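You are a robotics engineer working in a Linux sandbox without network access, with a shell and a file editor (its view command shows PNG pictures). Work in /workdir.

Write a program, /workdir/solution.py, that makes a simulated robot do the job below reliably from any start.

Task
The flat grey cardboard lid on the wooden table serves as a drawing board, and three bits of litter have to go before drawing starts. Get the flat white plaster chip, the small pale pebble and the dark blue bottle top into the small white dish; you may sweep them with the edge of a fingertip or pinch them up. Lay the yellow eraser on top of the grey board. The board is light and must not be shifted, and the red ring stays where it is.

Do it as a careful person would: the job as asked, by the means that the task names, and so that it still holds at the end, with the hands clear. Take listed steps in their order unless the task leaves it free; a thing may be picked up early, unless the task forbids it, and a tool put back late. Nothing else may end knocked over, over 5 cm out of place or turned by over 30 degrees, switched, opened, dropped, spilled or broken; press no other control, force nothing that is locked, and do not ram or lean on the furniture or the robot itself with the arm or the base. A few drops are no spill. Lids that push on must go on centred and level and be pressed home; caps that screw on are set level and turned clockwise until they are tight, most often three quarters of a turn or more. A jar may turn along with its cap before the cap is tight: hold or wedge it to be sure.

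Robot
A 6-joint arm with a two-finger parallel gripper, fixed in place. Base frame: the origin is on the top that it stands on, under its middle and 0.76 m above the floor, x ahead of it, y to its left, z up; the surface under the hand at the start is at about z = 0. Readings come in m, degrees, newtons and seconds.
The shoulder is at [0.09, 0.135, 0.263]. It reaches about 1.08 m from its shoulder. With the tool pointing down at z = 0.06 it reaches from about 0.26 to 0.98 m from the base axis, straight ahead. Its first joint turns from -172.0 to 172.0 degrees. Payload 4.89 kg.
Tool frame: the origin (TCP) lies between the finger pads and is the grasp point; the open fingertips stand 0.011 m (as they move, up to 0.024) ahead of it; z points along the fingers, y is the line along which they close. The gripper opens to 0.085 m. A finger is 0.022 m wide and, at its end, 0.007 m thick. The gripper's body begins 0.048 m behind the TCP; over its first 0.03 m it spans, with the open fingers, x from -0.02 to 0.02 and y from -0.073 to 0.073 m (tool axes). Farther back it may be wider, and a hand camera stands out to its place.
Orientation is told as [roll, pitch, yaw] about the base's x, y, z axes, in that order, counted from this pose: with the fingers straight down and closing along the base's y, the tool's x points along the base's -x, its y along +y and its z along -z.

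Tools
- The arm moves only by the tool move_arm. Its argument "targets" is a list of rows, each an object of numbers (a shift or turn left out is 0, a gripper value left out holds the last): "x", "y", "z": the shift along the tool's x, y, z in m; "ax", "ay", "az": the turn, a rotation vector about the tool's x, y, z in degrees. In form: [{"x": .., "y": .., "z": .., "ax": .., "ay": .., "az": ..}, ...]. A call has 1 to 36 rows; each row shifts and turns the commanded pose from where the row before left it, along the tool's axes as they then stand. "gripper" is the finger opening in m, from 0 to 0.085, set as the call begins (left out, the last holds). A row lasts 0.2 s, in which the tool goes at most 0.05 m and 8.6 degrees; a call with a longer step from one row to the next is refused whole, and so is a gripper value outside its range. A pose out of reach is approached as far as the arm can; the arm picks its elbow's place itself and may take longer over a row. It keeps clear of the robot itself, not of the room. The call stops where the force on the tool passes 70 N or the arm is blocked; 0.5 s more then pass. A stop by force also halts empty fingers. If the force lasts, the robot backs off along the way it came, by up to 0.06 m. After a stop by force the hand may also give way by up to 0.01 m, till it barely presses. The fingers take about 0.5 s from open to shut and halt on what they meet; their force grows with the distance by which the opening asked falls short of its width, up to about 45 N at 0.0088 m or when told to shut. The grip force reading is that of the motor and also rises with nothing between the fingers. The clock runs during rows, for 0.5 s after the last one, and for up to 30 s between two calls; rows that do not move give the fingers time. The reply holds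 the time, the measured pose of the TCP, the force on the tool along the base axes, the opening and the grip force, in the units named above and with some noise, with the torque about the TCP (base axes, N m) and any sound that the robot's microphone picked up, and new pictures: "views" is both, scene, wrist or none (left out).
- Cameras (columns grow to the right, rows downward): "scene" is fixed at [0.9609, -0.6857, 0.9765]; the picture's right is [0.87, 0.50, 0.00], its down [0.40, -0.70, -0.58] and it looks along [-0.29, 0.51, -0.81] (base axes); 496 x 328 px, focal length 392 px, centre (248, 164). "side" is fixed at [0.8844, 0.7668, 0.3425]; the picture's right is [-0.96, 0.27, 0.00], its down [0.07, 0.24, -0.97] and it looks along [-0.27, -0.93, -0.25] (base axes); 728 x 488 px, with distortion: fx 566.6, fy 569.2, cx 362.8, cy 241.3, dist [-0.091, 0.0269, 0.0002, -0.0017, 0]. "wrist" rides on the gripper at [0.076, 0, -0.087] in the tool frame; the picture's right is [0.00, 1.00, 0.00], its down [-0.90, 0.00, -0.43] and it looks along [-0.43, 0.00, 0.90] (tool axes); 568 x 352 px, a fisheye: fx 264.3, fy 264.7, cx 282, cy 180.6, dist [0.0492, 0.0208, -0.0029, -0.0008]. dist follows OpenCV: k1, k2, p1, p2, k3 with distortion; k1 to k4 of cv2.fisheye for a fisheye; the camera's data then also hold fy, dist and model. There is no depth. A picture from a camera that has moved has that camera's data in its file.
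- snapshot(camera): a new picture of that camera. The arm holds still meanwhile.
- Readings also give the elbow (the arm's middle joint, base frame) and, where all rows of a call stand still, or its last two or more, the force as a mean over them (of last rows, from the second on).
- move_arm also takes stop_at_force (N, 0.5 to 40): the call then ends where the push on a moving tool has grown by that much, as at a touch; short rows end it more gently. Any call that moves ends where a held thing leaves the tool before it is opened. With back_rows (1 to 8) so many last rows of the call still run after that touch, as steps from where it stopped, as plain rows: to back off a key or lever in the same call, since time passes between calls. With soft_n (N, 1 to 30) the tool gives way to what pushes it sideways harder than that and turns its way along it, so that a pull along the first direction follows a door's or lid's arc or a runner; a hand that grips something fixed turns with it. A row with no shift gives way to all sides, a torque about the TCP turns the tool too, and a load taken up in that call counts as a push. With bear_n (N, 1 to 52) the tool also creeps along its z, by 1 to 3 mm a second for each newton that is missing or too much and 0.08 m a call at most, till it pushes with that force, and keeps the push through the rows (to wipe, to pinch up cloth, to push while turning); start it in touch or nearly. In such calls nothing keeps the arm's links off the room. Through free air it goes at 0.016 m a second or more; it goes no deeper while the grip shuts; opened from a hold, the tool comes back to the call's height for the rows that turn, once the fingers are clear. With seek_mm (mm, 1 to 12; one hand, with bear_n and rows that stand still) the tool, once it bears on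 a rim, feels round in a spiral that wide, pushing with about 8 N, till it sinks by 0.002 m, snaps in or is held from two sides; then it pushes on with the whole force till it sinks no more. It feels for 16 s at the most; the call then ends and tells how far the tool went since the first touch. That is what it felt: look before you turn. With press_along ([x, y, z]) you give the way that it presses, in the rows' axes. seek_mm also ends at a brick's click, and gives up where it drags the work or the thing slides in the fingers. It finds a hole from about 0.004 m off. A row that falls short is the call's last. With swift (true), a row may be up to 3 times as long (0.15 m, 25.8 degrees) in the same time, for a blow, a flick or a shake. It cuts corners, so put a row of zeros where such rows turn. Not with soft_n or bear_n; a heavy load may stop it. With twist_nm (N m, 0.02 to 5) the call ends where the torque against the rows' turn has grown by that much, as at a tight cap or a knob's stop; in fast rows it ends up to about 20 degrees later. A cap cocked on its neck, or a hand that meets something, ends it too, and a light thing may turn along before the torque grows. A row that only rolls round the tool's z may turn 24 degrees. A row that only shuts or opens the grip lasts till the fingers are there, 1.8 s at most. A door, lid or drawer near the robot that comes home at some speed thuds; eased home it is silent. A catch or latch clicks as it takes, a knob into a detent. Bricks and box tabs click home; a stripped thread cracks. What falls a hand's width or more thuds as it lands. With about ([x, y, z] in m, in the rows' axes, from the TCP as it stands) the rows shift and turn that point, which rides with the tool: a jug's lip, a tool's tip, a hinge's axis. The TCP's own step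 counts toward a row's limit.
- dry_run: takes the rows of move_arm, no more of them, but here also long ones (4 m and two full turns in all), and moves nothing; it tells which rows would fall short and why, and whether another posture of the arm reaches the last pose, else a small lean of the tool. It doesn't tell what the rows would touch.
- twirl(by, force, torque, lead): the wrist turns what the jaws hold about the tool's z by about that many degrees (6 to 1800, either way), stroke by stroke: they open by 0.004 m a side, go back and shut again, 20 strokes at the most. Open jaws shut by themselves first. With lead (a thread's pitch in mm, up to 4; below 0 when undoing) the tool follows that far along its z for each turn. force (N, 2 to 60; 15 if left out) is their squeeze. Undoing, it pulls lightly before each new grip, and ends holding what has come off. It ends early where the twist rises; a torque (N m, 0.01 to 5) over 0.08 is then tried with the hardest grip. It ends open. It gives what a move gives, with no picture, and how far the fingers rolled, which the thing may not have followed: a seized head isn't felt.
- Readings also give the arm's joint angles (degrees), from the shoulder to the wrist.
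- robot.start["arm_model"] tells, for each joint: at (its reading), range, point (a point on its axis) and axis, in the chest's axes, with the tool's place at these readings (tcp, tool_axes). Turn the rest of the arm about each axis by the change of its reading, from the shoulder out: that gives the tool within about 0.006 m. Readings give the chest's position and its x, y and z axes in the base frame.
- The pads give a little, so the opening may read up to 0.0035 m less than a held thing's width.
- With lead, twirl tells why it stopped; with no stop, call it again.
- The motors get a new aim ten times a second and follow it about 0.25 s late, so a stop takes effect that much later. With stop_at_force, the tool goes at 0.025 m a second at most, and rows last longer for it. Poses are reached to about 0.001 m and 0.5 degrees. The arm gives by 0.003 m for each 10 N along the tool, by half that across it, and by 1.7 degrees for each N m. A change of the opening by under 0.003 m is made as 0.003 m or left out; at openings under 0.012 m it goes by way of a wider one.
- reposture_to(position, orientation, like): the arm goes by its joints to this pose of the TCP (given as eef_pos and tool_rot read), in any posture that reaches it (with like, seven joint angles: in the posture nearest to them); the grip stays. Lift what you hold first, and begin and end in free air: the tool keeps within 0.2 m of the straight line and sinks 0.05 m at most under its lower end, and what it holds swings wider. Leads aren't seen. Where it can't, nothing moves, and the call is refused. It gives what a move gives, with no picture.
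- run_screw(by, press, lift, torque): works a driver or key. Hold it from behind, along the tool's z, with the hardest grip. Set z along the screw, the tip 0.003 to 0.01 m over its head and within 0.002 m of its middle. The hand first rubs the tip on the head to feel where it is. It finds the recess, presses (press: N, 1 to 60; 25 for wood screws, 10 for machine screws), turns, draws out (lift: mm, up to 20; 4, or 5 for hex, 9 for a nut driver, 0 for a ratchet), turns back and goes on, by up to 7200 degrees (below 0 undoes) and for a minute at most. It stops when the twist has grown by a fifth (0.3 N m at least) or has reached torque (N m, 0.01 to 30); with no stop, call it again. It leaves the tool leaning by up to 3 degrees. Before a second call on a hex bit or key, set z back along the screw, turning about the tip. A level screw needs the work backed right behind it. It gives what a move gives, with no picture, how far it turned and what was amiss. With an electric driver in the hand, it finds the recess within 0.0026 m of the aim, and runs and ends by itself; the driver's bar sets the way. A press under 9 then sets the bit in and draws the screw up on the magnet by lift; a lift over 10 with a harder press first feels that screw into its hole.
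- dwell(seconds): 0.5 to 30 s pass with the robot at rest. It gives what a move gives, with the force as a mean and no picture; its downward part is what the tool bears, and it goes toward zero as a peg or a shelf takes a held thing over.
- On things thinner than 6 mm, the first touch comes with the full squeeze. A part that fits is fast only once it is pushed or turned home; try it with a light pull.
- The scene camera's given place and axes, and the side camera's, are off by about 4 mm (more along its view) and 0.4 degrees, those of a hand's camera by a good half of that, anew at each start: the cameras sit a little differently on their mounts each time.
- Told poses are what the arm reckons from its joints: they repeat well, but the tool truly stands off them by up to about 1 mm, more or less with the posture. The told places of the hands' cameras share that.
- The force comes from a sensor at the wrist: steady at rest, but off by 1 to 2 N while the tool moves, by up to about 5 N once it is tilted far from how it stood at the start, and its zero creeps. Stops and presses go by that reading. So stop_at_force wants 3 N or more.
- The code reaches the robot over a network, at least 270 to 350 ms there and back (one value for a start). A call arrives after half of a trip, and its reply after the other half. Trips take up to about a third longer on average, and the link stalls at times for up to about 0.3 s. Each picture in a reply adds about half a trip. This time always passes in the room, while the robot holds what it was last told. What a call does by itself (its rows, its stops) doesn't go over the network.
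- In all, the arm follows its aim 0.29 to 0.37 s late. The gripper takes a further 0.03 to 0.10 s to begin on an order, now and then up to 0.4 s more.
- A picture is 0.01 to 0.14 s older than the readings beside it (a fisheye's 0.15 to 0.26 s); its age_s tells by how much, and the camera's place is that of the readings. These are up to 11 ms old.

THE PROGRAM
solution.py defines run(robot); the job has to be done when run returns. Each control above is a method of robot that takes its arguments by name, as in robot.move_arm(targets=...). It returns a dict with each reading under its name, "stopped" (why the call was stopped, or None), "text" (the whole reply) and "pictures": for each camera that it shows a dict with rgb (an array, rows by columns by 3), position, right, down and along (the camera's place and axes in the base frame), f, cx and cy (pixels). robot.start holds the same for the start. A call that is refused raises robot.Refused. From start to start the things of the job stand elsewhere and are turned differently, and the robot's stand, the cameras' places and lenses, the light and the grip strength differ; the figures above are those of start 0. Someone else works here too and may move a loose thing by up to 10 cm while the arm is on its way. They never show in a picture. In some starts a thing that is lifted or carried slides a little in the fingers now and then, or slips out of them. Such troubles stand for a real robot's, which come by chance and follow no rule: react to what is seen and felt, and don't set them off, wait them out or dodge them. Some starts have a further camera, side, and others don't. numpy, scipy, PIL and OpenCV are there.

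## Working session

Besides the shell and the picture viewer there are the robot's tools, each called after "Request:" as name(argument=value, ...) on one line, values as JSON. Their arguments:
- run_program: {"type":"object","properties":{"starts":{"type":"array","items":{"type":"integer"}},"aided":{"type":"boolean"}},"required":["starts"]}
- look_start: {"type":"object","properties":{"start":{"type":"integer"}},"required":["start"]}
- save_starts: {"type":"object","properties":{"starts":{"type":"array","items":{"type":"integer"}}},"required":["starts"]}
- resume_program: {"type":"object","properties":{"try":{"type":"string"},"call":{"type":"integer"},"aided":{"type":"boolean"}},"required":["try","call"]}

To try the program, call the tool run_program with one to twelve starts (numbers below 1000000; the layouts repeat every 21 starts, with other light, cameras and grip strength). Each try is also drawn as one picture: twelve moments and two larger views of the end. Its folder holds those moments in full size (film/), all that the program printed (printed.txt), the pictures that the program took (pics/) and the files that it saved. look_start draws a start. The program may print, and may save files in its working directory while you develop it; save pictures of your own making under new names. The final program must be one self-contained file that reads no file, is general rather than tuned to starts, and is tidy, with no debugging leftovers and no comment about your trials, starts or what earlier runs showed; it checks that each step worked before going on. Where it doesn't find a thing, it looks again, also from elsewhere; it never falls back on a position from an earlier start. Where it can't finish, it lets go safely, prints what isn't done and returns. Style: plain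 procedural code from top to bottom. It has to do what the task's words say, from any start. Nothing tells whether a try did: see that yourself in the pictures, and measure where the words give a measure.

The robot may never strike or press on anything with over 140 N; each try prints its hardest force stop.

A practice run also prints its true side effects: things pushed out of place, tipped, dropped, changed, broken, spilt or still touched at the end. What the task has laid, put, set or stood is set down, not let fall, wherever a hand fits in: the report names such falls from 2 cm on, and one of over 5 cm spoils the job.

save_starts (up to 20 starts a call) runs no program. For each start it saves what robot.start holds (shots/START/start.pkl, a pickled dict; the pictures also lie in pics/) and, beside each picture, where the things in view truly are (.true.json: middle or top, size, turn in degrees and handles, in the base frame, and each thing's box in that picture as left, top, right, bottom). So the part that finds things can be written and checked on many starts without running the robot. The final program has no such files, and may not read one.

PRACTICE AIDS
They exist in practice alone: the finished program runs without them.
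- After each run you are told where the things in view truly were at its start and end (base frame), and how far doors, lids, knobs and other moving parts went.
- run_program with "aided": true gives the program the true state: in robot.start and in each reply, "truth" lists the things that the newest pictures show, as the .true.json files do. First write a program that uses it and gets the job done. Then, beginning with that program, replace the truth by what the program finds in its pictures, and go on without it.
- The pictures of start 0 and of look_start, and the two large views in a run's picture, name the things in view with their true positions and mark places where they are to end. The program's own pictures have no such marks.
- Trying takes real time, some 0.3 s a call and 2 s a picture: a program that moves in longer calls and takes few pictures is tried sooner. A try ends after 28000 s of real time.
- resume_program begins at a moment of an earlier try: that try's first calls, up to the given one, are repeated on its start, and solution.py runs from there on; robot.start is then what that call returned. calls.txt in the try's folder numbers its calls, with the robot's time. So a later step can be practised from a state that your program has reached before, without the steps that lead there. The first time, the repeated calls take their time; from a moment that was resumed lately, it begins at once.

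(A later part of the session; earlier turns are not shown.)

View /workdir/runs/003_start2/film.png

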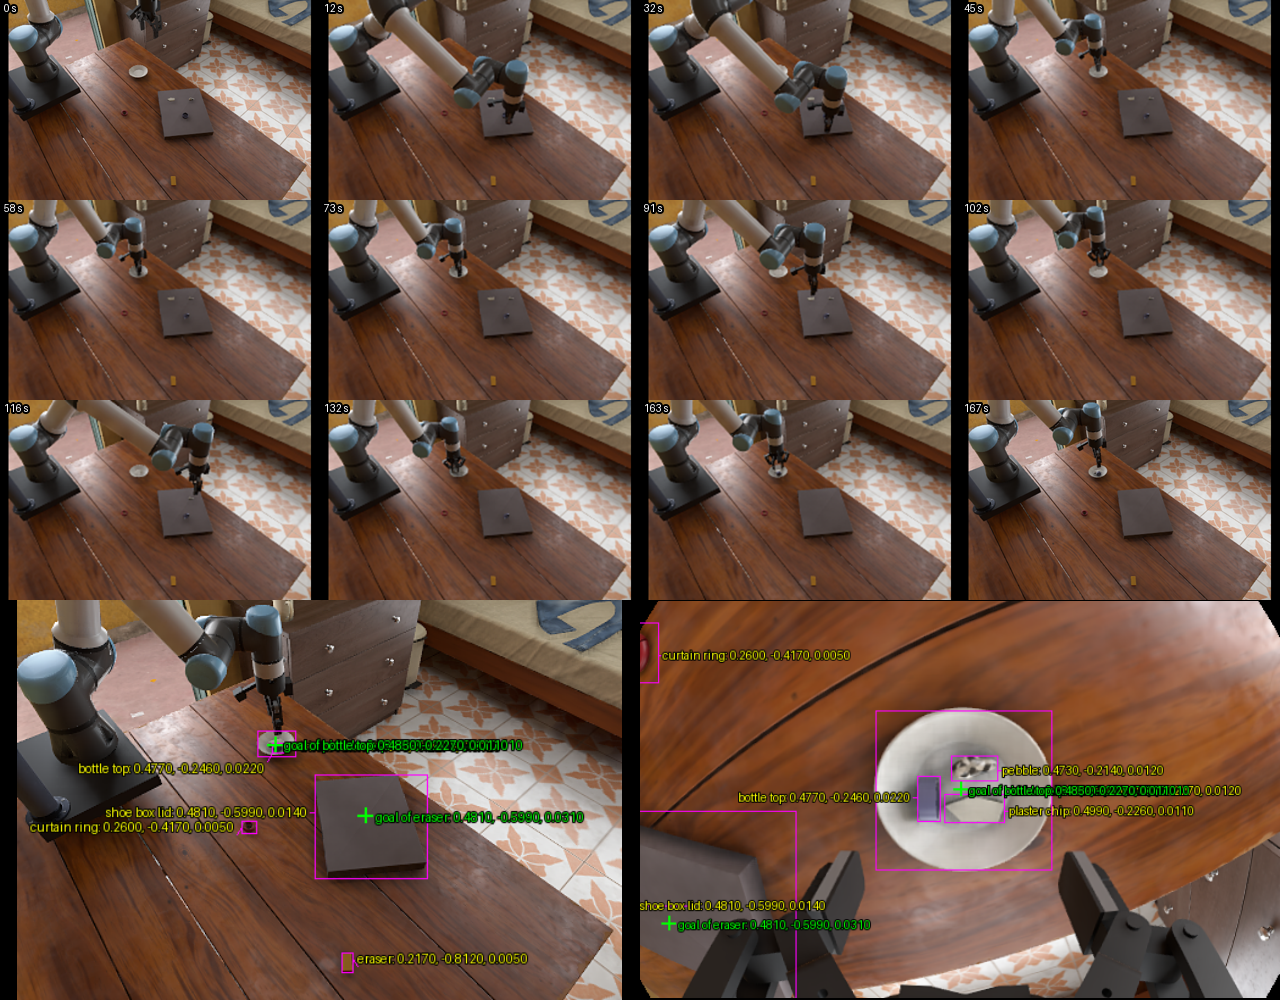

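```bash
cd /workdir; cat > dev/pm.py <<'E'
import sys,numpy as np,cv2,glob,os
d=sys.argv[1]; names=sys.argv[3:]
ims=[]
for n in names:
    f=f'{d}/pics/{n}.png' if '_' in n else f'{d}/pics/{int(n):03d}_wrist.png'
    im=cv2.resize(cv2.imread(f),(568,352)); cv2.putText(im,n,(5,20),0,0.7,(0,255,0),2); ims.append(im)
n=3 if len(ims)>4 else 2
while len(ims)%n: ims.append(np.zeros_like(ims[0]))
cv2.imwrite(sys.argv[2],np.vstack([np.hstack(ims[k:k+n]) for k in range(0,len(ims),n)]))
E
python3 dev/pm.py runs/003_start2 dev/m1.png 1 2 25 55 57 58 61 69 71 72 74 81 82 84 85 87 88 92 ; tail -n 26 runs/003_start2/printed.txt | head -14| cut -c1-200; head -30 runs/003_start2/calls.txt | cut -c1-150; cat runs/003_start2/pics/001_wrist.json
```

```text
go [ 0.503 -0.229  0.08 ] 64.8 {'views': 'wrist'} -> [0.5034, -0.229, 0.0788] [-0.3, 0.2, 64.5] F [-0.8, -0.5, 0.0] w 0.0189 24.8 None t 102.0
go [ 0.503 -0.229  0.045] 64.8 {} -> [0.5034, -0.2292, 0.0447] [0.1, 0.1, 65.0] F [0.7, 0.2, -0.8] w 0.0189 23.6 None t 104.3
go [ 0.503 -0.229  0.025] 64.8 {'stop_at_force': 3} -> [0.5033, -0.229, 0.0331] [0.2, 0.1, 65.0] F [1.1, -0.1, 0.7] w 0.0189 24.2 stopped in row 15: the force on the tool changed by as much as was ask
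grip 0.026 -> [0.5033, -0.229, 0.0331] F [0.4, 0.5, -0.1] w 0.0265 0.0 None t 109.5
go [ 0.503 -0.229  0.08 ] 64.8 {'views': 'wrist'} -> [0.5022, -0.2293, 0.0802] [-0.1, -0.3, 64.6] F [-0.6, 0.4, -0.8] w 0.0265 0.1 None t 111.7
go [ 0.556 -0.579  0.12 ] -34.0 {'gripper': 0.085, 'views': 'wrist'} -> [0.5572, -0.5784, 0.1204] [0.3, 0.2, -34.0] F [0.2, 1.0, -0.1] w 0.0853 0.1 None t 115.5
go [ 0.556 -0.579  0.075] -34.0 {'gripper': 0.04, 'views': 'wrist'} -> [0.5557, -0.58, 0.0758] [-0.4, -0.4, -33.9] F [-0.4, 0.0, 0.6] w 0.04 0.1 None t 117.2
go [ 0.556  -0.579   0.0534] -34.0 {'views': 'wrist'} -> [0.5561, -0.5784, 0.0532] [0.2, 0.0, -33.9] F [0.0, 0.4, 0.0] w 0.04 0.0 None t 119.0
grip 0.011 -> [0.5561, -0.5785, 0.0534] F [0.1, 0.5, 0.4] w 0.0151 21.8 None t 120.7
go [ 0.556 -0.579  0.08 ] -34.0 {'views': 'wrist'} -> [0.556, -0.5787, 0.0796] [0.2, -0.1, -33.9] F [0.0, 0.8, -0.1] w 0.0151 21.8 None t 122.6
go [ 0.473 -0.217  0.08 ] 64.8 {'views': 'wrist'} -> [0.4743, -0.217, 0.0799] [0.5, 0.3, 64.5] F [0.1, 0.1, -0.8] w 0.0151 21.9 None t 126.5
go [ 0.473 -0.217  0.045] 64.8 {} -> [0.4729, -0.2169, 0.0448] [-0.4, 0.0, 64.9] F [-0.2, 0.5, 0.0] w 0.0151 21.8 None t 128.6
go [ 0.473 -0.217  0.025] 64.8 {'stop_at_force': 3} -> [0.474, -0.2176, 0.0352] [0.1, -0.2, 64.9] F [0.8, -1.3, 2.1] w 0.0151 21.9 stopped in row 14: the force on the tool changed by as much as was as
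grip 0.023 -> [0.4737, -0.2172, 0.0356] F [-0.4, -0.2, 4.5] w 0.0227 0.2 None t 133.6
1 2.5 s move_arm
2 4.1 s move_arm
3 5.9 s move_arm
4 9.1 s move_arm
5 10.4 s dwell
6 11.8 s move_arm
7 13.0 s move_arm
8 16.4 s move_arm
9 17.9 s dwell
10 19.2 s move_arm
11 21.2 s move_arm
12 24.4 s move_arm
13 25.8 s dwell
14 27.0 s move_arm
15 28.8 s move_arm
16 32.2 s move_arm
17 33.6 s dwell
18 34.8 s move_arm
19 36.3 s move_arm
20 39.9 s move_arm
21 41.5 s move_arm
22 43.6 s move_arm
23 45.0 s move_arm
24 50.0 s move_arm
25 51.3 s move_arm
26 53.2 s move_arm
27 57.9 s move_arm
28 59.1 s move_arm
29 60.4 s move_arm
30 65.0 s move_arm
{"position": [0.4311, -0.544, 0.2869], "right": [0.784, 0.6207, 0.0039], "down": [0.5607, -0.7109, 0.4245], "along": [0.2662, -0.3307, -0.9054], "f": 264.3, "cx": 282.0, "cy": 180.6, "fy": 264.7, "dist": [0.0492, 0.0208, -0.0029, -0.0008], "model": "fisheye", "age_s": 0.18}
```

View /workdir/dev/m1.png

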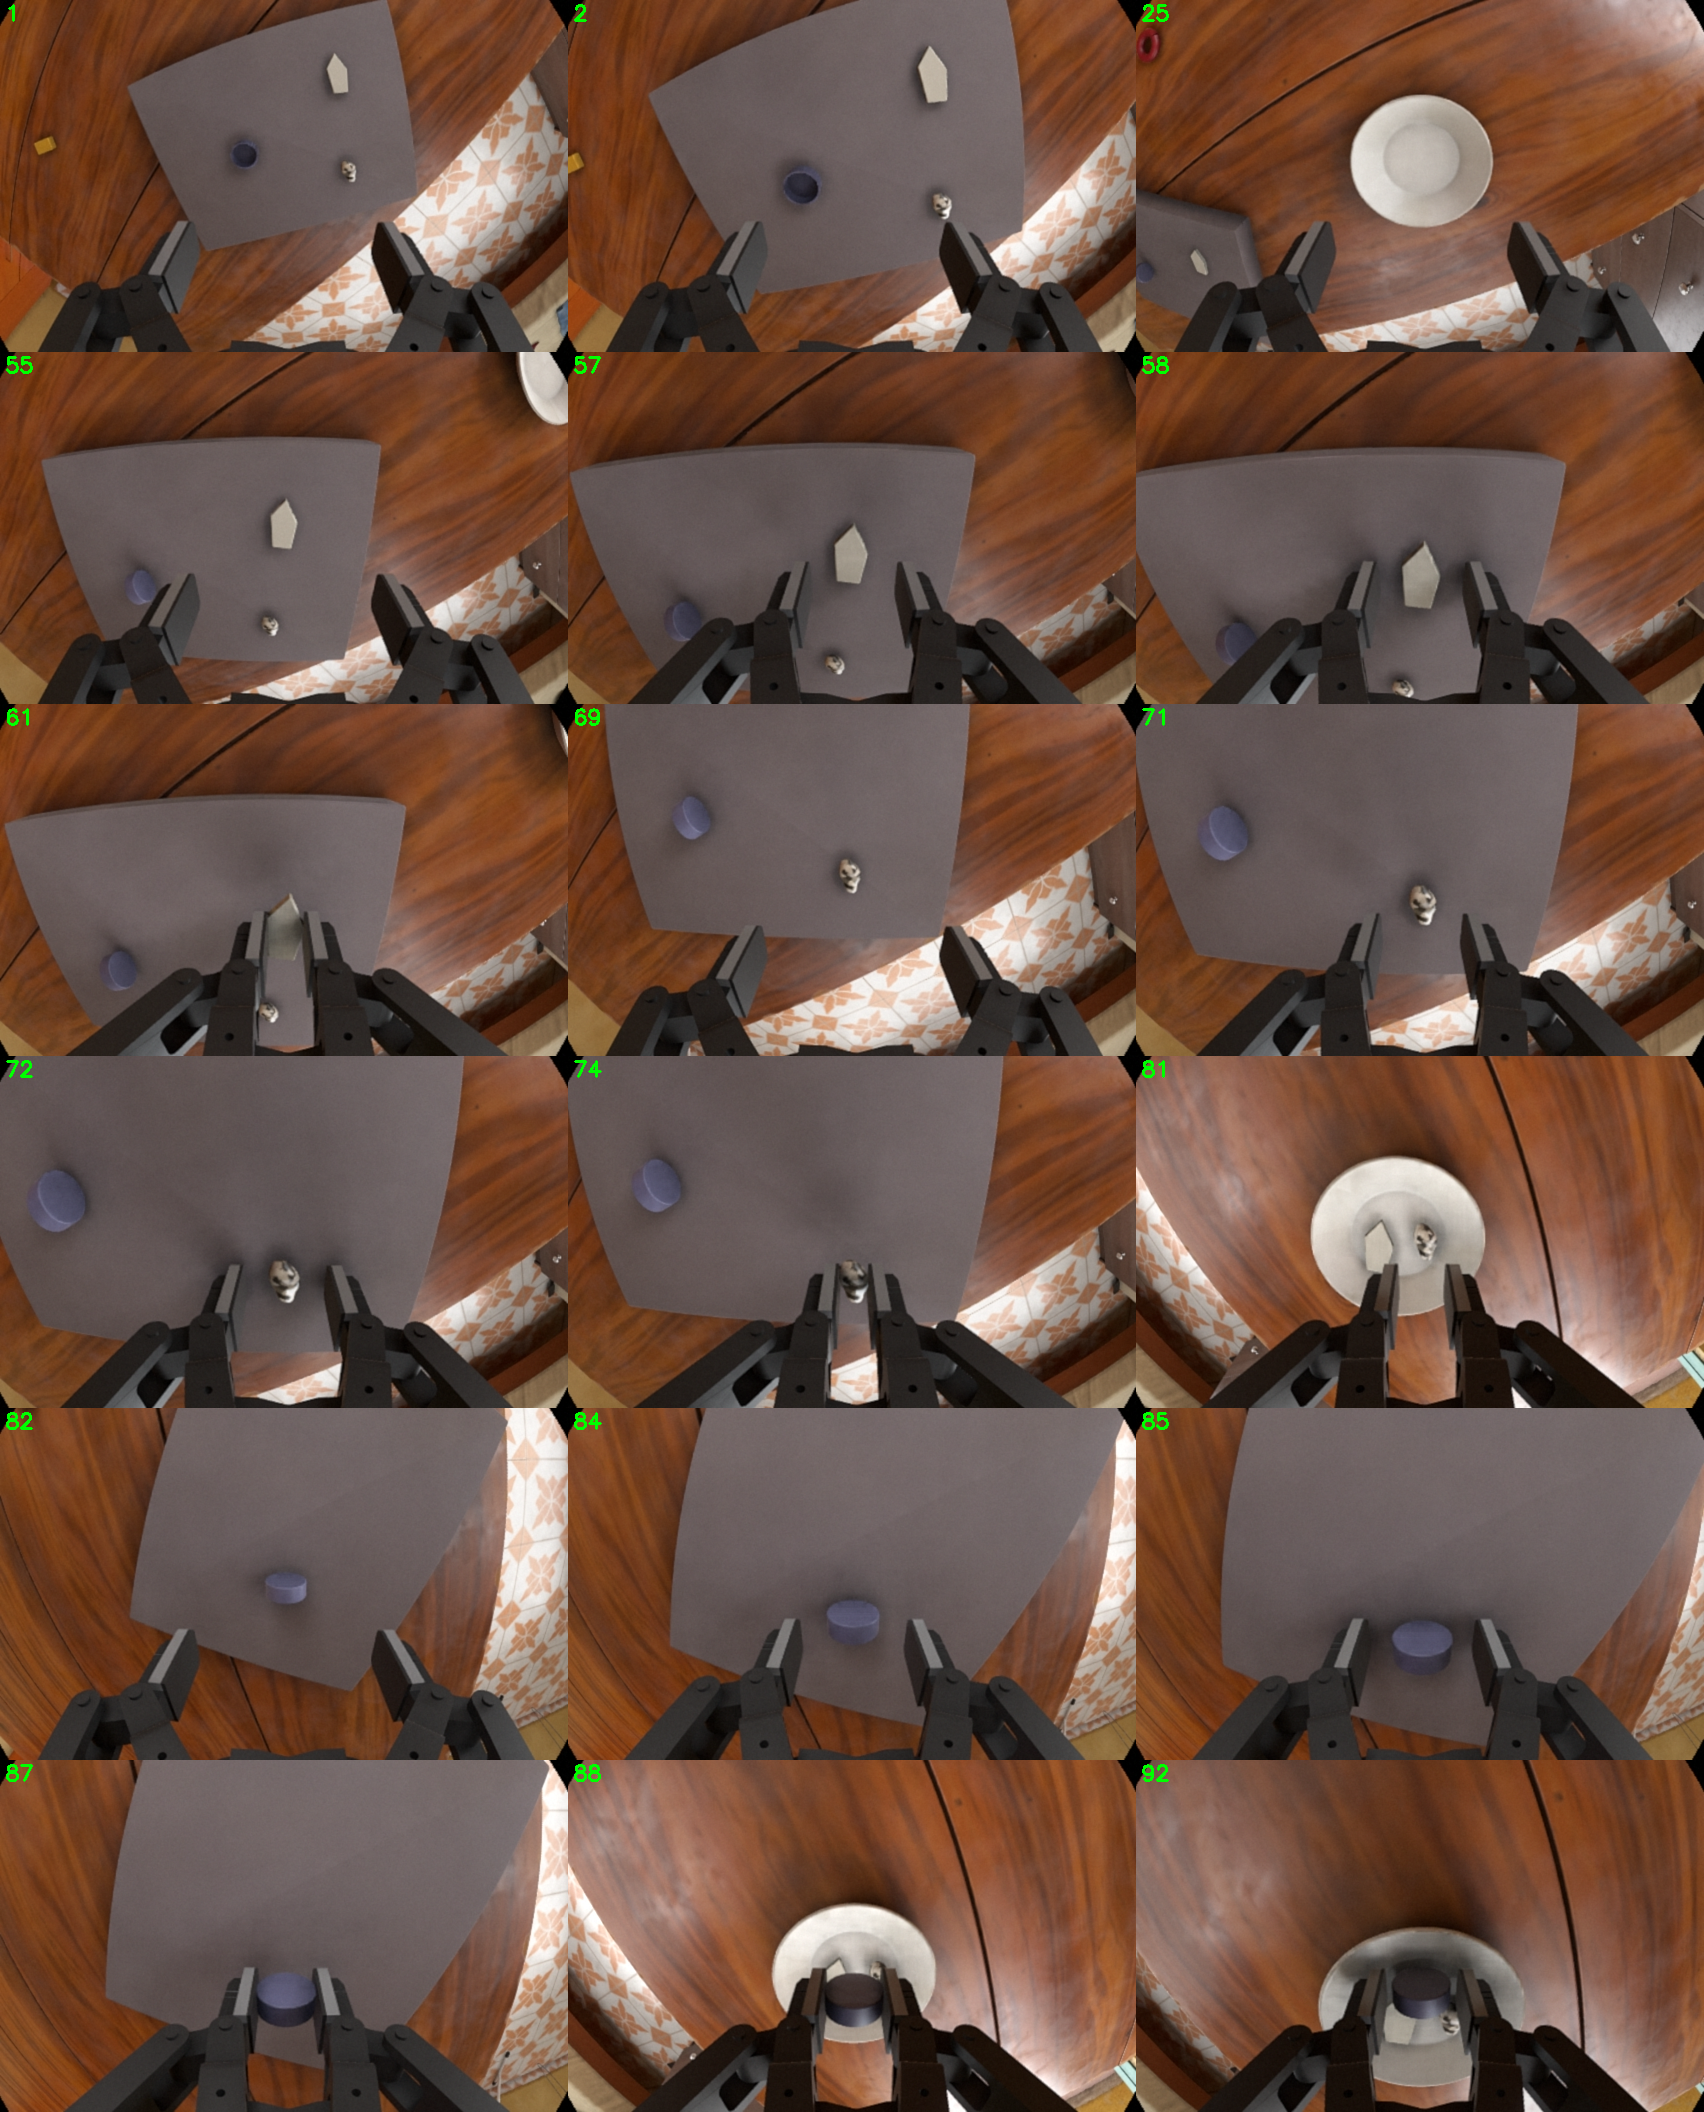

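Request:
save_starts(starts=[40,41,42,43,44,45,46,47,48,49,50,51,52,53,54,55,56,57,58,59])

```text
shots/40: start.pkl, pics/000_scene.true.json, pics/000_wrist.true.json, pics/000_side.true.json
shots/41: start.pkl, pics/000_scene.true.json, pics/000_wrist.true.json, pics/000_side.true.json
shots/42: start.pkl, pics/000_scene.true.json, pics/000_wrist.true.json, pics/000_side.true.json
shots/43: start.pkl, pics/000_scene.true.json, pics/000_wrist.true.json, pics/000_side.true.json
shots/44: start.pkl, pics/000_scene.true.json, pics/000_wrist.true.json, pics/000_side.true.json
shots/45: start.pkl, pics/000_scene.true.json, pics/000_wrist.true.json, pics/000_side.true.json
shots/46: start.pkl, pics/000_scene.true.json, pics/000_wrist.true.json, pics/000_side.true.json
shots/47: start.pkl, pics/000_scene.true.json, pics/000_wrist.true.json, pics/000_side.true.json
shots/48: start.pkl, pics/000_scene.true.json, pics/000_wrist.true.json, pics/000_side.true.json
shots/49: start.pkl, pics/000_scene.true.json, pics/000_wrist.true.json, pics/000_side.true.json
shots/50: start.pkl, pics/000_scene.true.json, pics/000_wrist.true.json, pics/000_side.true.json
shots/51: start.pkl, pics/000_scene.true.json, pics/000_wrist.true.json, pics/000_side.true.json
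shots/52: start.pkl, pics/000_scene.true.json, pics/000_wrist.true.json, pics/000_side.true.json
shots/53: start.pkl, pics/000_scene.true.json, pics/000_wrist.true.json, pics/000_side.true.json
shots/54: start.pkl, pics/000_scene.true.json, pics/000_wrist.true.json, pics/000_side.true.json
shots/55: start.pkl, pics/000_scene.true.json, pics/000_wrist.true.json, pics/000_side.true.json
shots/56: start.pkl, pics/000_scene.true.json, pics/000_wrist.true.json, pics/000_side.true.json
shots/57: start.pkl, pics/000_scene.true.json, pics/000_wrist.true.json, pics/000_side.true.json
shots/58: start.pkl, pics/000_scene.true.json, pics/000_wrist.true.json, pics/000_side.true.json
shots/59: start.pkl, pics/000_scene.true.json, pics/000_wrist.true.json, pics/000_side.true.json
```

Request:
save_starts(starts=[60,61,62,63,64,65,66,67,68,69,70,71,72,73,74,75,76,77,78,79])

```text
shots/60: start.pkl, pics/000_scene.true.json, pics/000_wrist.true.json, pics/000_side.true.json
shots/61: start.pkl, pics/000_scene.true.json, pics/000_wrist.true.json, pics/000_side.true.json
shots/62: start.pkl, pics/000_scene.true.json, pics/000_wrist.true.json, pics/000_side.true.json
shots/63: start.pkl, pics/000_scene.true.json, pics/000_wrist.true.json, pics/000_side.true.json
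shots/64: start.pkl, pics/000_scene.true.json, pics/000_wrist.true.json, pics/000_side.true.json
shots/65: start.pkl, pics/000_scene.true.json, pics/000_wrist.true.json, pics/000_side.true.json
shots/66: start.pkl, pics/000_scene.true.json, pics/000_wrist.true.json, pics/000_side.true.json
shots/67: start.pkl, pics/000_scene.true.json, pics/000_wrist.true.json, pics/000_side.true.json
shots/68: start.pkl, pics/000_scene.true.json, pics/000_wrist.true.json, pics/000_side.true.json
shots/69: start.pkl, pics/000_scene.true.json, pics/000_wrist.true.json, pics/000_side.true.json
shots/70: start.pkl, pics/000_scene.true.json, pics/000_wrist.true.json, pics/000_side.true.json
shots/71: start.pkl, pics/000_scene.true.json, pics/000_wrist.true.json, pics/000_side.true.json
shots/72: start.pkl, pics/000_scene.true.json, pics/000_wrist.true.json, pics/000_side.true.json
shots/73: start.pkl, pics/000_scene.true.json, pics/000_wrist.true.json, pics/000_side.true.json
shots/74: start.pkl, pics/000_scene.true.json, pics/000_wrist.true.json, pics/000_side.true.json
shots/75: start.pkl, pics/000_scene.true.json, pics/000_wrist.true.json, pics/000_side.true.json
shots/76: start.pkl, pics/000_scene.true.json, pics/000_wrist.true.json, pics/000_side.true.json
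shots/77: start.pkl, pics/000_scene.true.json, pics/000_wrist.true.json, pics/000_side.true.json
shots/78: start.pkl, pics/000_scene.true.json, pics/000_wrist.true.json, pics/000_side.true.json
shots/79: start.pkl, pics/000_scene.true.json, pics/000_wrist.true.json, pics/000_side.true.json
```

Request:
save_starts(starts=[80,81,82,83,84,85,86,87,88,89,90,91,92,93,94,95,96,97,98,99])

```text
shots/80: start.pkl, pics/000_scene.true.json, pics/000_wrist.true.json, pics/000_side.true.json
shots/81: start.pkl, pics/000_scene.true.json, pics/000_wrist.true.json, pics/000_side.true.json
shots/82: start.pkl, pics/000_scene.true.json, pics/000_wrist.true.json, pics/000_side.true.json
shots/83: start.pkl, pics/000_scene.true.json, pics/000_wrist.true.json, pics/000_side.true.json
shots/84: start.pkl, pics/000_scene.true.json, pics/000_wrist.true.json, pics/000_side.true.json
shots/85: start.pkl, pics/000_scene.true.json, pics/000_wrist.true.json, pics/000_side.true.json
shots/86: start.pkl, pics/000_scene.true.json, pics/000_wrist.true.json, pics/000_side.true.json
shots/87: start.pkl, pics/000_scene.true.json, pics/000_wrist.true.json, pics/000_side.true.json
shots/88: start.pkl, pics/000_scene.true.json, pics/000_wrist.true.json, pics/000_side.true.json
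shots/89: start.pkl, pics/000_scene.true.json, pics/000_wrist.true.json, pics/000_side.true.json
shots/90: start.pkl, pics/000_scene.true.json, pics/000_wrist.true.json, pics/000_side.true.json
shots/91: start.pkl, pics/000_scene.true.json, pics/000_wrist.true.json, pics/000_side.true.json
shots/92: start.pkl, pics/000_scene.true.json, pics/000_wrist.true.json, pics/000_side.true.json
shots/93: start.pkl, pics/000_scene.true.json, pics/000_wrist.true.json, pics/000_side.true.json
shots/94: start.pkl, pics/000_scene.true.json, pics/000_wrist.true.json, pics/000_side.true.json
shots/95: start.pkl, pics/000_scene.true.json, pics/000_wrist.true.json, pics/000_side.true.json
shots/96: start.pkl, pics/000_scene.true.json, pics/000_wrist.true.json, pics/000_side.true.json
shots/97: start.pkl, pics/000_scene.true.json, pics/000_wrist.true.json, pics/000_side.true.json
shots/98: start.pkl, pics/000_scene.true.json, pics/000_wrist.true.json, pics/000_side.true.json
shots/99: start.pkl, pics/000_scene.true.json, pics/000_wrist.true.json, pics/000_side.true.json
```

Request:
save_starts(starts=[100,101,102,103,104,105,106,107,108,109,110,111,112,113,114,115,116,117,118,119])

```text
shots/100: start.pkl, pics/000_scene.true.json, pics/000_wrist.true.json, pics/000_side.true.json
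shots/101: start.pkl, pics/000_scene.true.json, pics/000_wrist.true.json, pics/000_side.true.json
shots/102: start.pkl, pics/000_scene.true.json, pics/000_wrist.true.json, pics/000_side.true.json
shots/103: start.pkl, pics/000_scene.true.json, pics/000_wrist.true.json, pics/000_side.true.json
shots/104: start.pkl, pics/000_scene.true.json, pics/000_wrist.true.json, pics/000_side.true.json
shots/105: start.pkl, pics/000_scene.true.json, pics/000_wrist.true.json, pics/000_side.true.json
shots/106: start.pkl, pics/000_scene.true.json, pics/000_wrist.true.json, pics/000_side.true.json
shots/107: start.pkl, pics/000_scene.true.json, pics/000_wrist.true.json, pics/000_side.true.json
shots/108: start.pkl, pics/000_scene.true.json, pics/000_wrist.true.json, pics/000_side.true.json
shots/109: start.pkl, pics/000_scene.true.json, pics/000_wrist.true.json, pics/000_side.true.json
shots/110: start.pkl, pics/000_scene.true.json, pics/000_wrist.true.json, pics/000_side.true.json
shots/111: start.pkl, pics/000_scene.true.json, pics/000_wrist.true.json, pics/000_side.true.json
shots/112: start.pkl, pics/000_scene.true.json, pics/000_wrist.true.json, pics/000_side.true.json
shots/113: start.pkl, pics/000_scene.true.json, pics/000_wrist.true.json, pics/000_side.true.json
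shots/114: start.pkl, pics/000_scene.true.json, pics/000_wrist.true.json, pics/000_side.true.json
shots/115: start.pkl, pics/000_scene.true.json, pics/000_wrist.true.json, pics/000_side.true.json
shots/116: start.pkl, pics/000_scene.true.json, pics/000_wrist.true.json, pics/000_side.true.json
shots/117: start.pkl, pics/000_scene.true.json, pics/000_wrist.true.json, pics/000_side.true.json
shots/118: start.pkl, pics/000_scene.true.json, pics/000_wrist.true.json, pics/000_side.true.json
shots/119: start.pkl, pics/000_scene.true.json, pics/000_wrist.true.json, pics/000_side.true.json
```

Request:
save_starts(starts=[120,121,122,123,124,125,126,127,128,129,130,131,132,133,134,135,136,137,138,139])

```text
shots/120: start.pkl, pics/000_scene.true.json, pics/000_wrist.true.json, pics/000_side.true.json
shots/121: start.pkl, pics/000_scene.true.json, pics/000_wrist.true.json, pics/000_side.true.json
shots/122: start.pkl, pics/000_scene.true.json, pics/000_wrist.true.json, pics/000_side.true.json
shots/123: start.pkl, pics/000_scene.true.json, pics/000_wrist.true.json, pics/000_side.true.json
shots/124: start.pkl, pics/000_scene.true.json, pics/000_wrist.true.json, pics/000_side.true.json
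shots/125: start.pkl, pics/000_scene.true.json, pics/000_wrist.true.json, pics/000_side.true.json
shots/126: start.pkl, pics/000_scene.true.json, pics/000_wrist.true.json, pics/000_side.true.json
shots/127: start.pkl, pics/000_scene.true.json, pics/000_wrist.true.json, pics/000_side.true.json
shots/128: start.pkl, pics/000_scene.true.json, pics/000_wrist.true.json, pics/000_side.true.json
shots/129: start.pkl, pics/000_scene.true.json, pics/000_wrist.true.json, pics/000_side.true.json
shots/130: start.pkl, pics/000_scene.true.json, pics/000_wrist.true.json, pics/000_side.true.json
shots/131: start.pkl, pics/000_scene.true.json, pics/000_wrist.true.json, pics/000_side.true.json
shots/132: start.pkl, pics/000_scene.true.json, pics/000_wrist.true.json, pics/000_side.true.json
shots/133: start.pkl, pics/000_scene.true.json, pics/000_wrist.true.json, pics/000_side.true.json
shots/134: start.pkl, pics/000_scene.true.json, pics/000_wrist.true.json, pics/000_side.true.json
shots/135: start.pkl, pics/000_scene.true.json, pics/000_wrist.true.json, pics/000_side.true.json
shots/136: start.pkl, pics/000_scene.true.json, pics/000_wrist.true.json, pics/000_side.true.json
shots/137: start.pkl, pics/000_scene.true.json, pics/000_wrist.true.json, pics/000_side.true.json
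shots/138: start.pkl, pics/000_scene.true.json, pics/000_wrist.true.json, pics/000_side.true.json
shots/139: start.pkl, pics/000_scene.true.json, pics/000_wrist.true.json, pics/000_side.true.json
```

Request:
save_starts(starts=[140,141,142,143,144,145,146,147,148,149,150,151,152,153,154,155,156,157,158,159])

```text
shots/140: start.pkl, pics/000_scene.true.json, pics/000_wrist.true.json, pics/000_side.true.json
shots/141: start.pkl, pics/000_scene.true.json, pics/000_wrist.true.json, pics/000_side.true.json
shots/142: start.pkl, pics/000_scene.true.json, pics/000_wrist.true.json, pics/000_side.true.json
shots/143: start.pkl, pics/000_scene.true.json, pics/000_wrist.true.json, pics/000_side.true.json
shots/144: start.pkl, pics/000_scene.true.json, pics/000_wrist.true.json, pics/000_side.true.json
shots/145: start.pkl, pics/000_scene.true.json, pics/000_wrist.true.json, pics/000_side.true.json
shots/146: start.pkl, pics/000_scene.true.json, pics/000_wrist.true.json, pics/000_side.true.json
shots/147: start.pkl, pics/000_scene.true.json, pics/000_wrist.true.json, pics/000_side.true.json
shots/148: start.pkl, pics/000_scene.true.json, pics/000_wrist.true.json, pics/000_side.true.json
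shots/149: start.pkl, pics/000_scene.true.json, pics/000_wrist.true.json, pics/000_side.true.json
shots/150: start.pkl, pics/000_scene.true.json, pics/000_wrist.true.json, pics/000_side.true.json
shots/151: start.pkl, pics/000_scene.true.json, pics/000_wrist.true.json, pics/000_side.true.json
shots/152: start.pkl, pics/000_scene.true.json, pics/000_wrist.true.json, pics/000_side.true.json
shots/153: start.pkl, pics/000_scene.true.json, pics/000_wrist.true.json, pics/000_side.true.json
shots/154: start.pkl, pics/000_scene.true.json, pics/000_wrist.true.json, pics/000_side.true.json
shots/155: start.pkl, pics/000_scene.true.json, pics/000_wrist.true.json, pics/000_side.true.json
shots/156: start.pkl, pics/000_scene.true.json, pics/000_wrist.true.json, pics/000_side.true.json
shots/157: start.pkl, pics/000_scene.true.json, pics/000_wrist.true.json, pics/000_side.true.json
shots/158: start.pkl, pics/000_scene.true.json, pics/000_wrist.true.json, pics/000_side.true.json
shots/159: start.pkl, pics/000_scene.true.json, pics/000_wrist.true.json, pics/000_side.true.json
```

```bash
cd /workdir; cat > dev/base2.py <<'E'
import numpy as np, cv2, pickle
from scipy.spatial.transform import Rotation as Rot
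DOWN = np.diag([-1.0, 1.0, -1.0])
TIP = 0.0243
S = {'log': []}
def note(r, tag=''):
    S['r'] = r
    for t in r.get('truth', []) or []:
        S.setdefault('T', {})[t['name']] = t
    if r.get('pictures'):
        S['log'].append(dict(tag=tag, r={k: v for k, v in r.items()}, T=dict(S['T'])))
    return r
def pose():
    r = S['r']
    R = Rot.from_euler('xyz', r['tool_rot'], degrees=True).as_matrix() @ DOWN
    return np.array(r['eef_pos']), R
def tip(w):
    return 0.011 + np.sqrt(0.0575**2 - (0.037 - (0.085 - w) / 2)**2) - 0.044
def near(a, ref, per=180):
    return ref + (a - ref + per / 2) % per - per / 2
def radial(p): return np.degrees(np.arctan2(p[1], p[0] - 0.06))
def hand(p, yaw):
    d = np.array([p[0] - 0.06, p[1]]); rho = np.sqrt(d @ d - 0.133**2)
    for lean in np.radians(np.arange(0, 30, 0.5)):
        a = rho - 0.266 * np.sin(lean) - 0.0997 * np.cos(lean)
        b = p[2] + 0.266 * np.cos(lean) - 0.0997 * np.sin(lean) - 0.263
        if np.hypot(a, b) < 0.805: break
    az = np.arctan2(d[1], d[0]) - np.arctan2(0.133, rho)
    R = Rot.from_rotvec(lean * np.array([np.sin(az), -np.cos(az), 0])).as_matrix() @ Rot.from_euler('z', yaw, degrees=True).as_matrix() @ DOWN
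    return np.array(p) - TIP * R[:, 2], R
def go(robot, p, yaw, step=0.04, tag='', **kw):
    p = np.array(p, float)
    P, R = S['cmd']
    p0 = P + TIP * R[:, 2]; y0 = np.degrees(np.arctan2(-R[0, 1], R[1, 1])); y0 = near(y0, radial(p0), 360)
    n = int(max(1, np.ceil(np.linalg.norm(p - p0) / step), np.ceil(abs(yaw - y0) / 7)))
    rows = []
    for k in range(1, n + 1):
        P1, R1 = hand(p0 + (p - p0) * k / n, y0 + (yaw - y0) * k / n)
        rows.append(dict(zip(('x', 'y', 'z', 'ax', 'ay', 'az'), map(float, [*(R.T @ (P1 - P)), *Rot.from_matrix(R.T @ R1).as_rotvec(degrees=True)]))))
        P, R = P1, R1
    while rows:
        k = dict(kw)
        if len(rows) > 36: k.pop('views', None)
        r = note(robot.move_arm(targets=rows[:36], **k), tag); rows = rows[36:]
        if r['stopped']: break
    Pm, Rm = pose()
    S['cmd'] = (Pm, Rm) if r['stopped'] else (P, R)
    print('go', tag, np.round(p, 4), round(yaw, 1), kw, 'err', np.round((Pm - P) * 1000, 1), np.round(Rot.from_matrix(Rm @ R.T).as_rotvec(degrees=True), 1), 'F', r['wrist_force'], 'w', r['grip_width'], r['gripper_force'], (r['stopped'] or '')[:150], 't', r['time'])
    return r
def grip(robot, w, n=1, tag='', **kw):
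    r = note(robot.move_arm(targets=[{}] * n, gripper=w, **kw), tag)
    print('grip', w, '->', r['eef_pos'], 'F', r['wrist_force'], 'w', r['grip_width'], r['gripper_force'], r['stopped'], 't', r['time'])
    return r
def tipz():
    P, R = pose(); return (P + tip(S['r']['grip_width']) * R[:, 2])[2]
def here():
    P, R = S['cmd']; return P + TIP * R[:, 2]
def C(n): return np.array(S['T'][n]['centre'])
def pick(robot, name, w):
    for attempt in range(4):
        for h in (0.11, 0.04, 0.04, 0.04):
            c = C(name); z = max(S['T'][name]['foot_top_z'][0], 0); z = 0.028 if z > 0.02 else 0.008 if z > 0.002 else 0
            yaw = near(S['T'][name]['yaw'] + 90, radial(c)) if name != 'bottle top' else radial(c)
            go(robot, [c[0], c[1], max(z + h, 0.05)], yaw, gripper=0.085, views='wrist', tag=f'look {name} {h}')
            if h < 0.1 and np.linalg.norm(C(name) - c) < 0.003: break
            if np.linalg.norm(C(name) - c) > 0.003: print('MOVED', name, c, C(name))
        go(robot, [c[0], c[1], z + 0.018], yaw, step=0.01, gripper=w + 0.022)
        go(robot, [c[0], c[1], z - 0.005], yaw, step=0.001, stop_at_force=3)
        zt = tipz(); print('touch', zt)
        go(robot, [c[0], c[1], zt + 0.0012], yaw)
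        r = grip(robot, w - 0.005)
        r = go(robot, [c[0], c[1], 0.047], yaw, step=0.008, views='wrist', tag=f'lifted {name}')
        if r['gripper_force'] > 8: return yaw
        print('LOST at lift')
def run(robot):
    try: job(robot)
    finally:
        for e in S['log']:
            for p in e['r']['pictures'].values(): p['rgb'] = cv2.imencode('.png', p['rgb'])[1]
        pickle.dump(S['log'], open('log.pkl', 'wb'))
E
cat dev/base2.py > solution.py; cat >> solution.py <<'E'
def job(robot):
    note(robot.start, 'start'); S['cmd'] = pose()
    b = C('shoe box lid')
    go(robot, [b[0], b[1], 0.22], radial(b), views='both', tag='board')
    d = C('trinket dish')
    go(robot, [d[0], d[1], 0.13], radial(d), views='wrist', tag='dish')
    for name, w, off, turn in (('plaster chip', 0.019, (0, -0.014), 0), ('pebble', 0.016, (-0.015, 0.013), 90), ('bottle top', 0.028, (0.012, 0.014), 0), ('eraser', 0.018, None, 0)):
        for attempt in range(3):
            p = here(); go(robot, [p[0], p[1], 0.12], radial(p))
            yaw = pick(robot, name, w)
            if off:
                d = C('trinket dish'); a = np.radians(radial(d)); u = np.array([np.cos(a), np.sin(a)])
                v = d[:2] + 0.03 * u
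                r = go(robot, [v[0], v[1], 0.047], radial(d), step=0.025, views='wrist', tag=f'carry {name}')
                if r['gripper_force'] < 8: print('LOST'); note(robot.snapshot(camera='scene'), 'lost'); continue
                if np.linalg.norm(C('trinket dish') - d) > 0.003: print('MOVED dish', d, C('trinket dish'))
                d = C('trinket dish'); q = d[:2] + off[0] * u + off[1] * np.array([-u[1], u[0]]); yaw = radial(d) + turn; z = 0.008
            else:
                q = C('shoe box lid')[:2]; z = 0.028; yaw = radial(q)
            r = go(robot, [q[0], q[1], 0.047], yaw, step=0.025, views='wrist', tag=f'over {name}')
            if r['gripper_force'] < 8: print('LOST'); note(robot.snapshot(camera='scene'), 'lost'); continue
            go(robot, [q[0], q[1], z + 0.016], yaw, step=0.01)
            go(robot, [q[0], q[1], z - 0.004], yaw, step=0.001, stop_at_force=3)
            print('touch', tipz())
            grip(robot, w + 0.006)
            go(robot, [q[0], q[1], 0.06], yaw, step=0.01)
            q = d if off else q
            go(robot, [q[0], q[1], 0.10], radial(q), gripper=0.085, views='wrist', tag=f'check {name}')
            break
    go(robot, [q[0], q[1], 0.22], radial(q), views='both', tag='end')
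E
```

```text
(no output)
```

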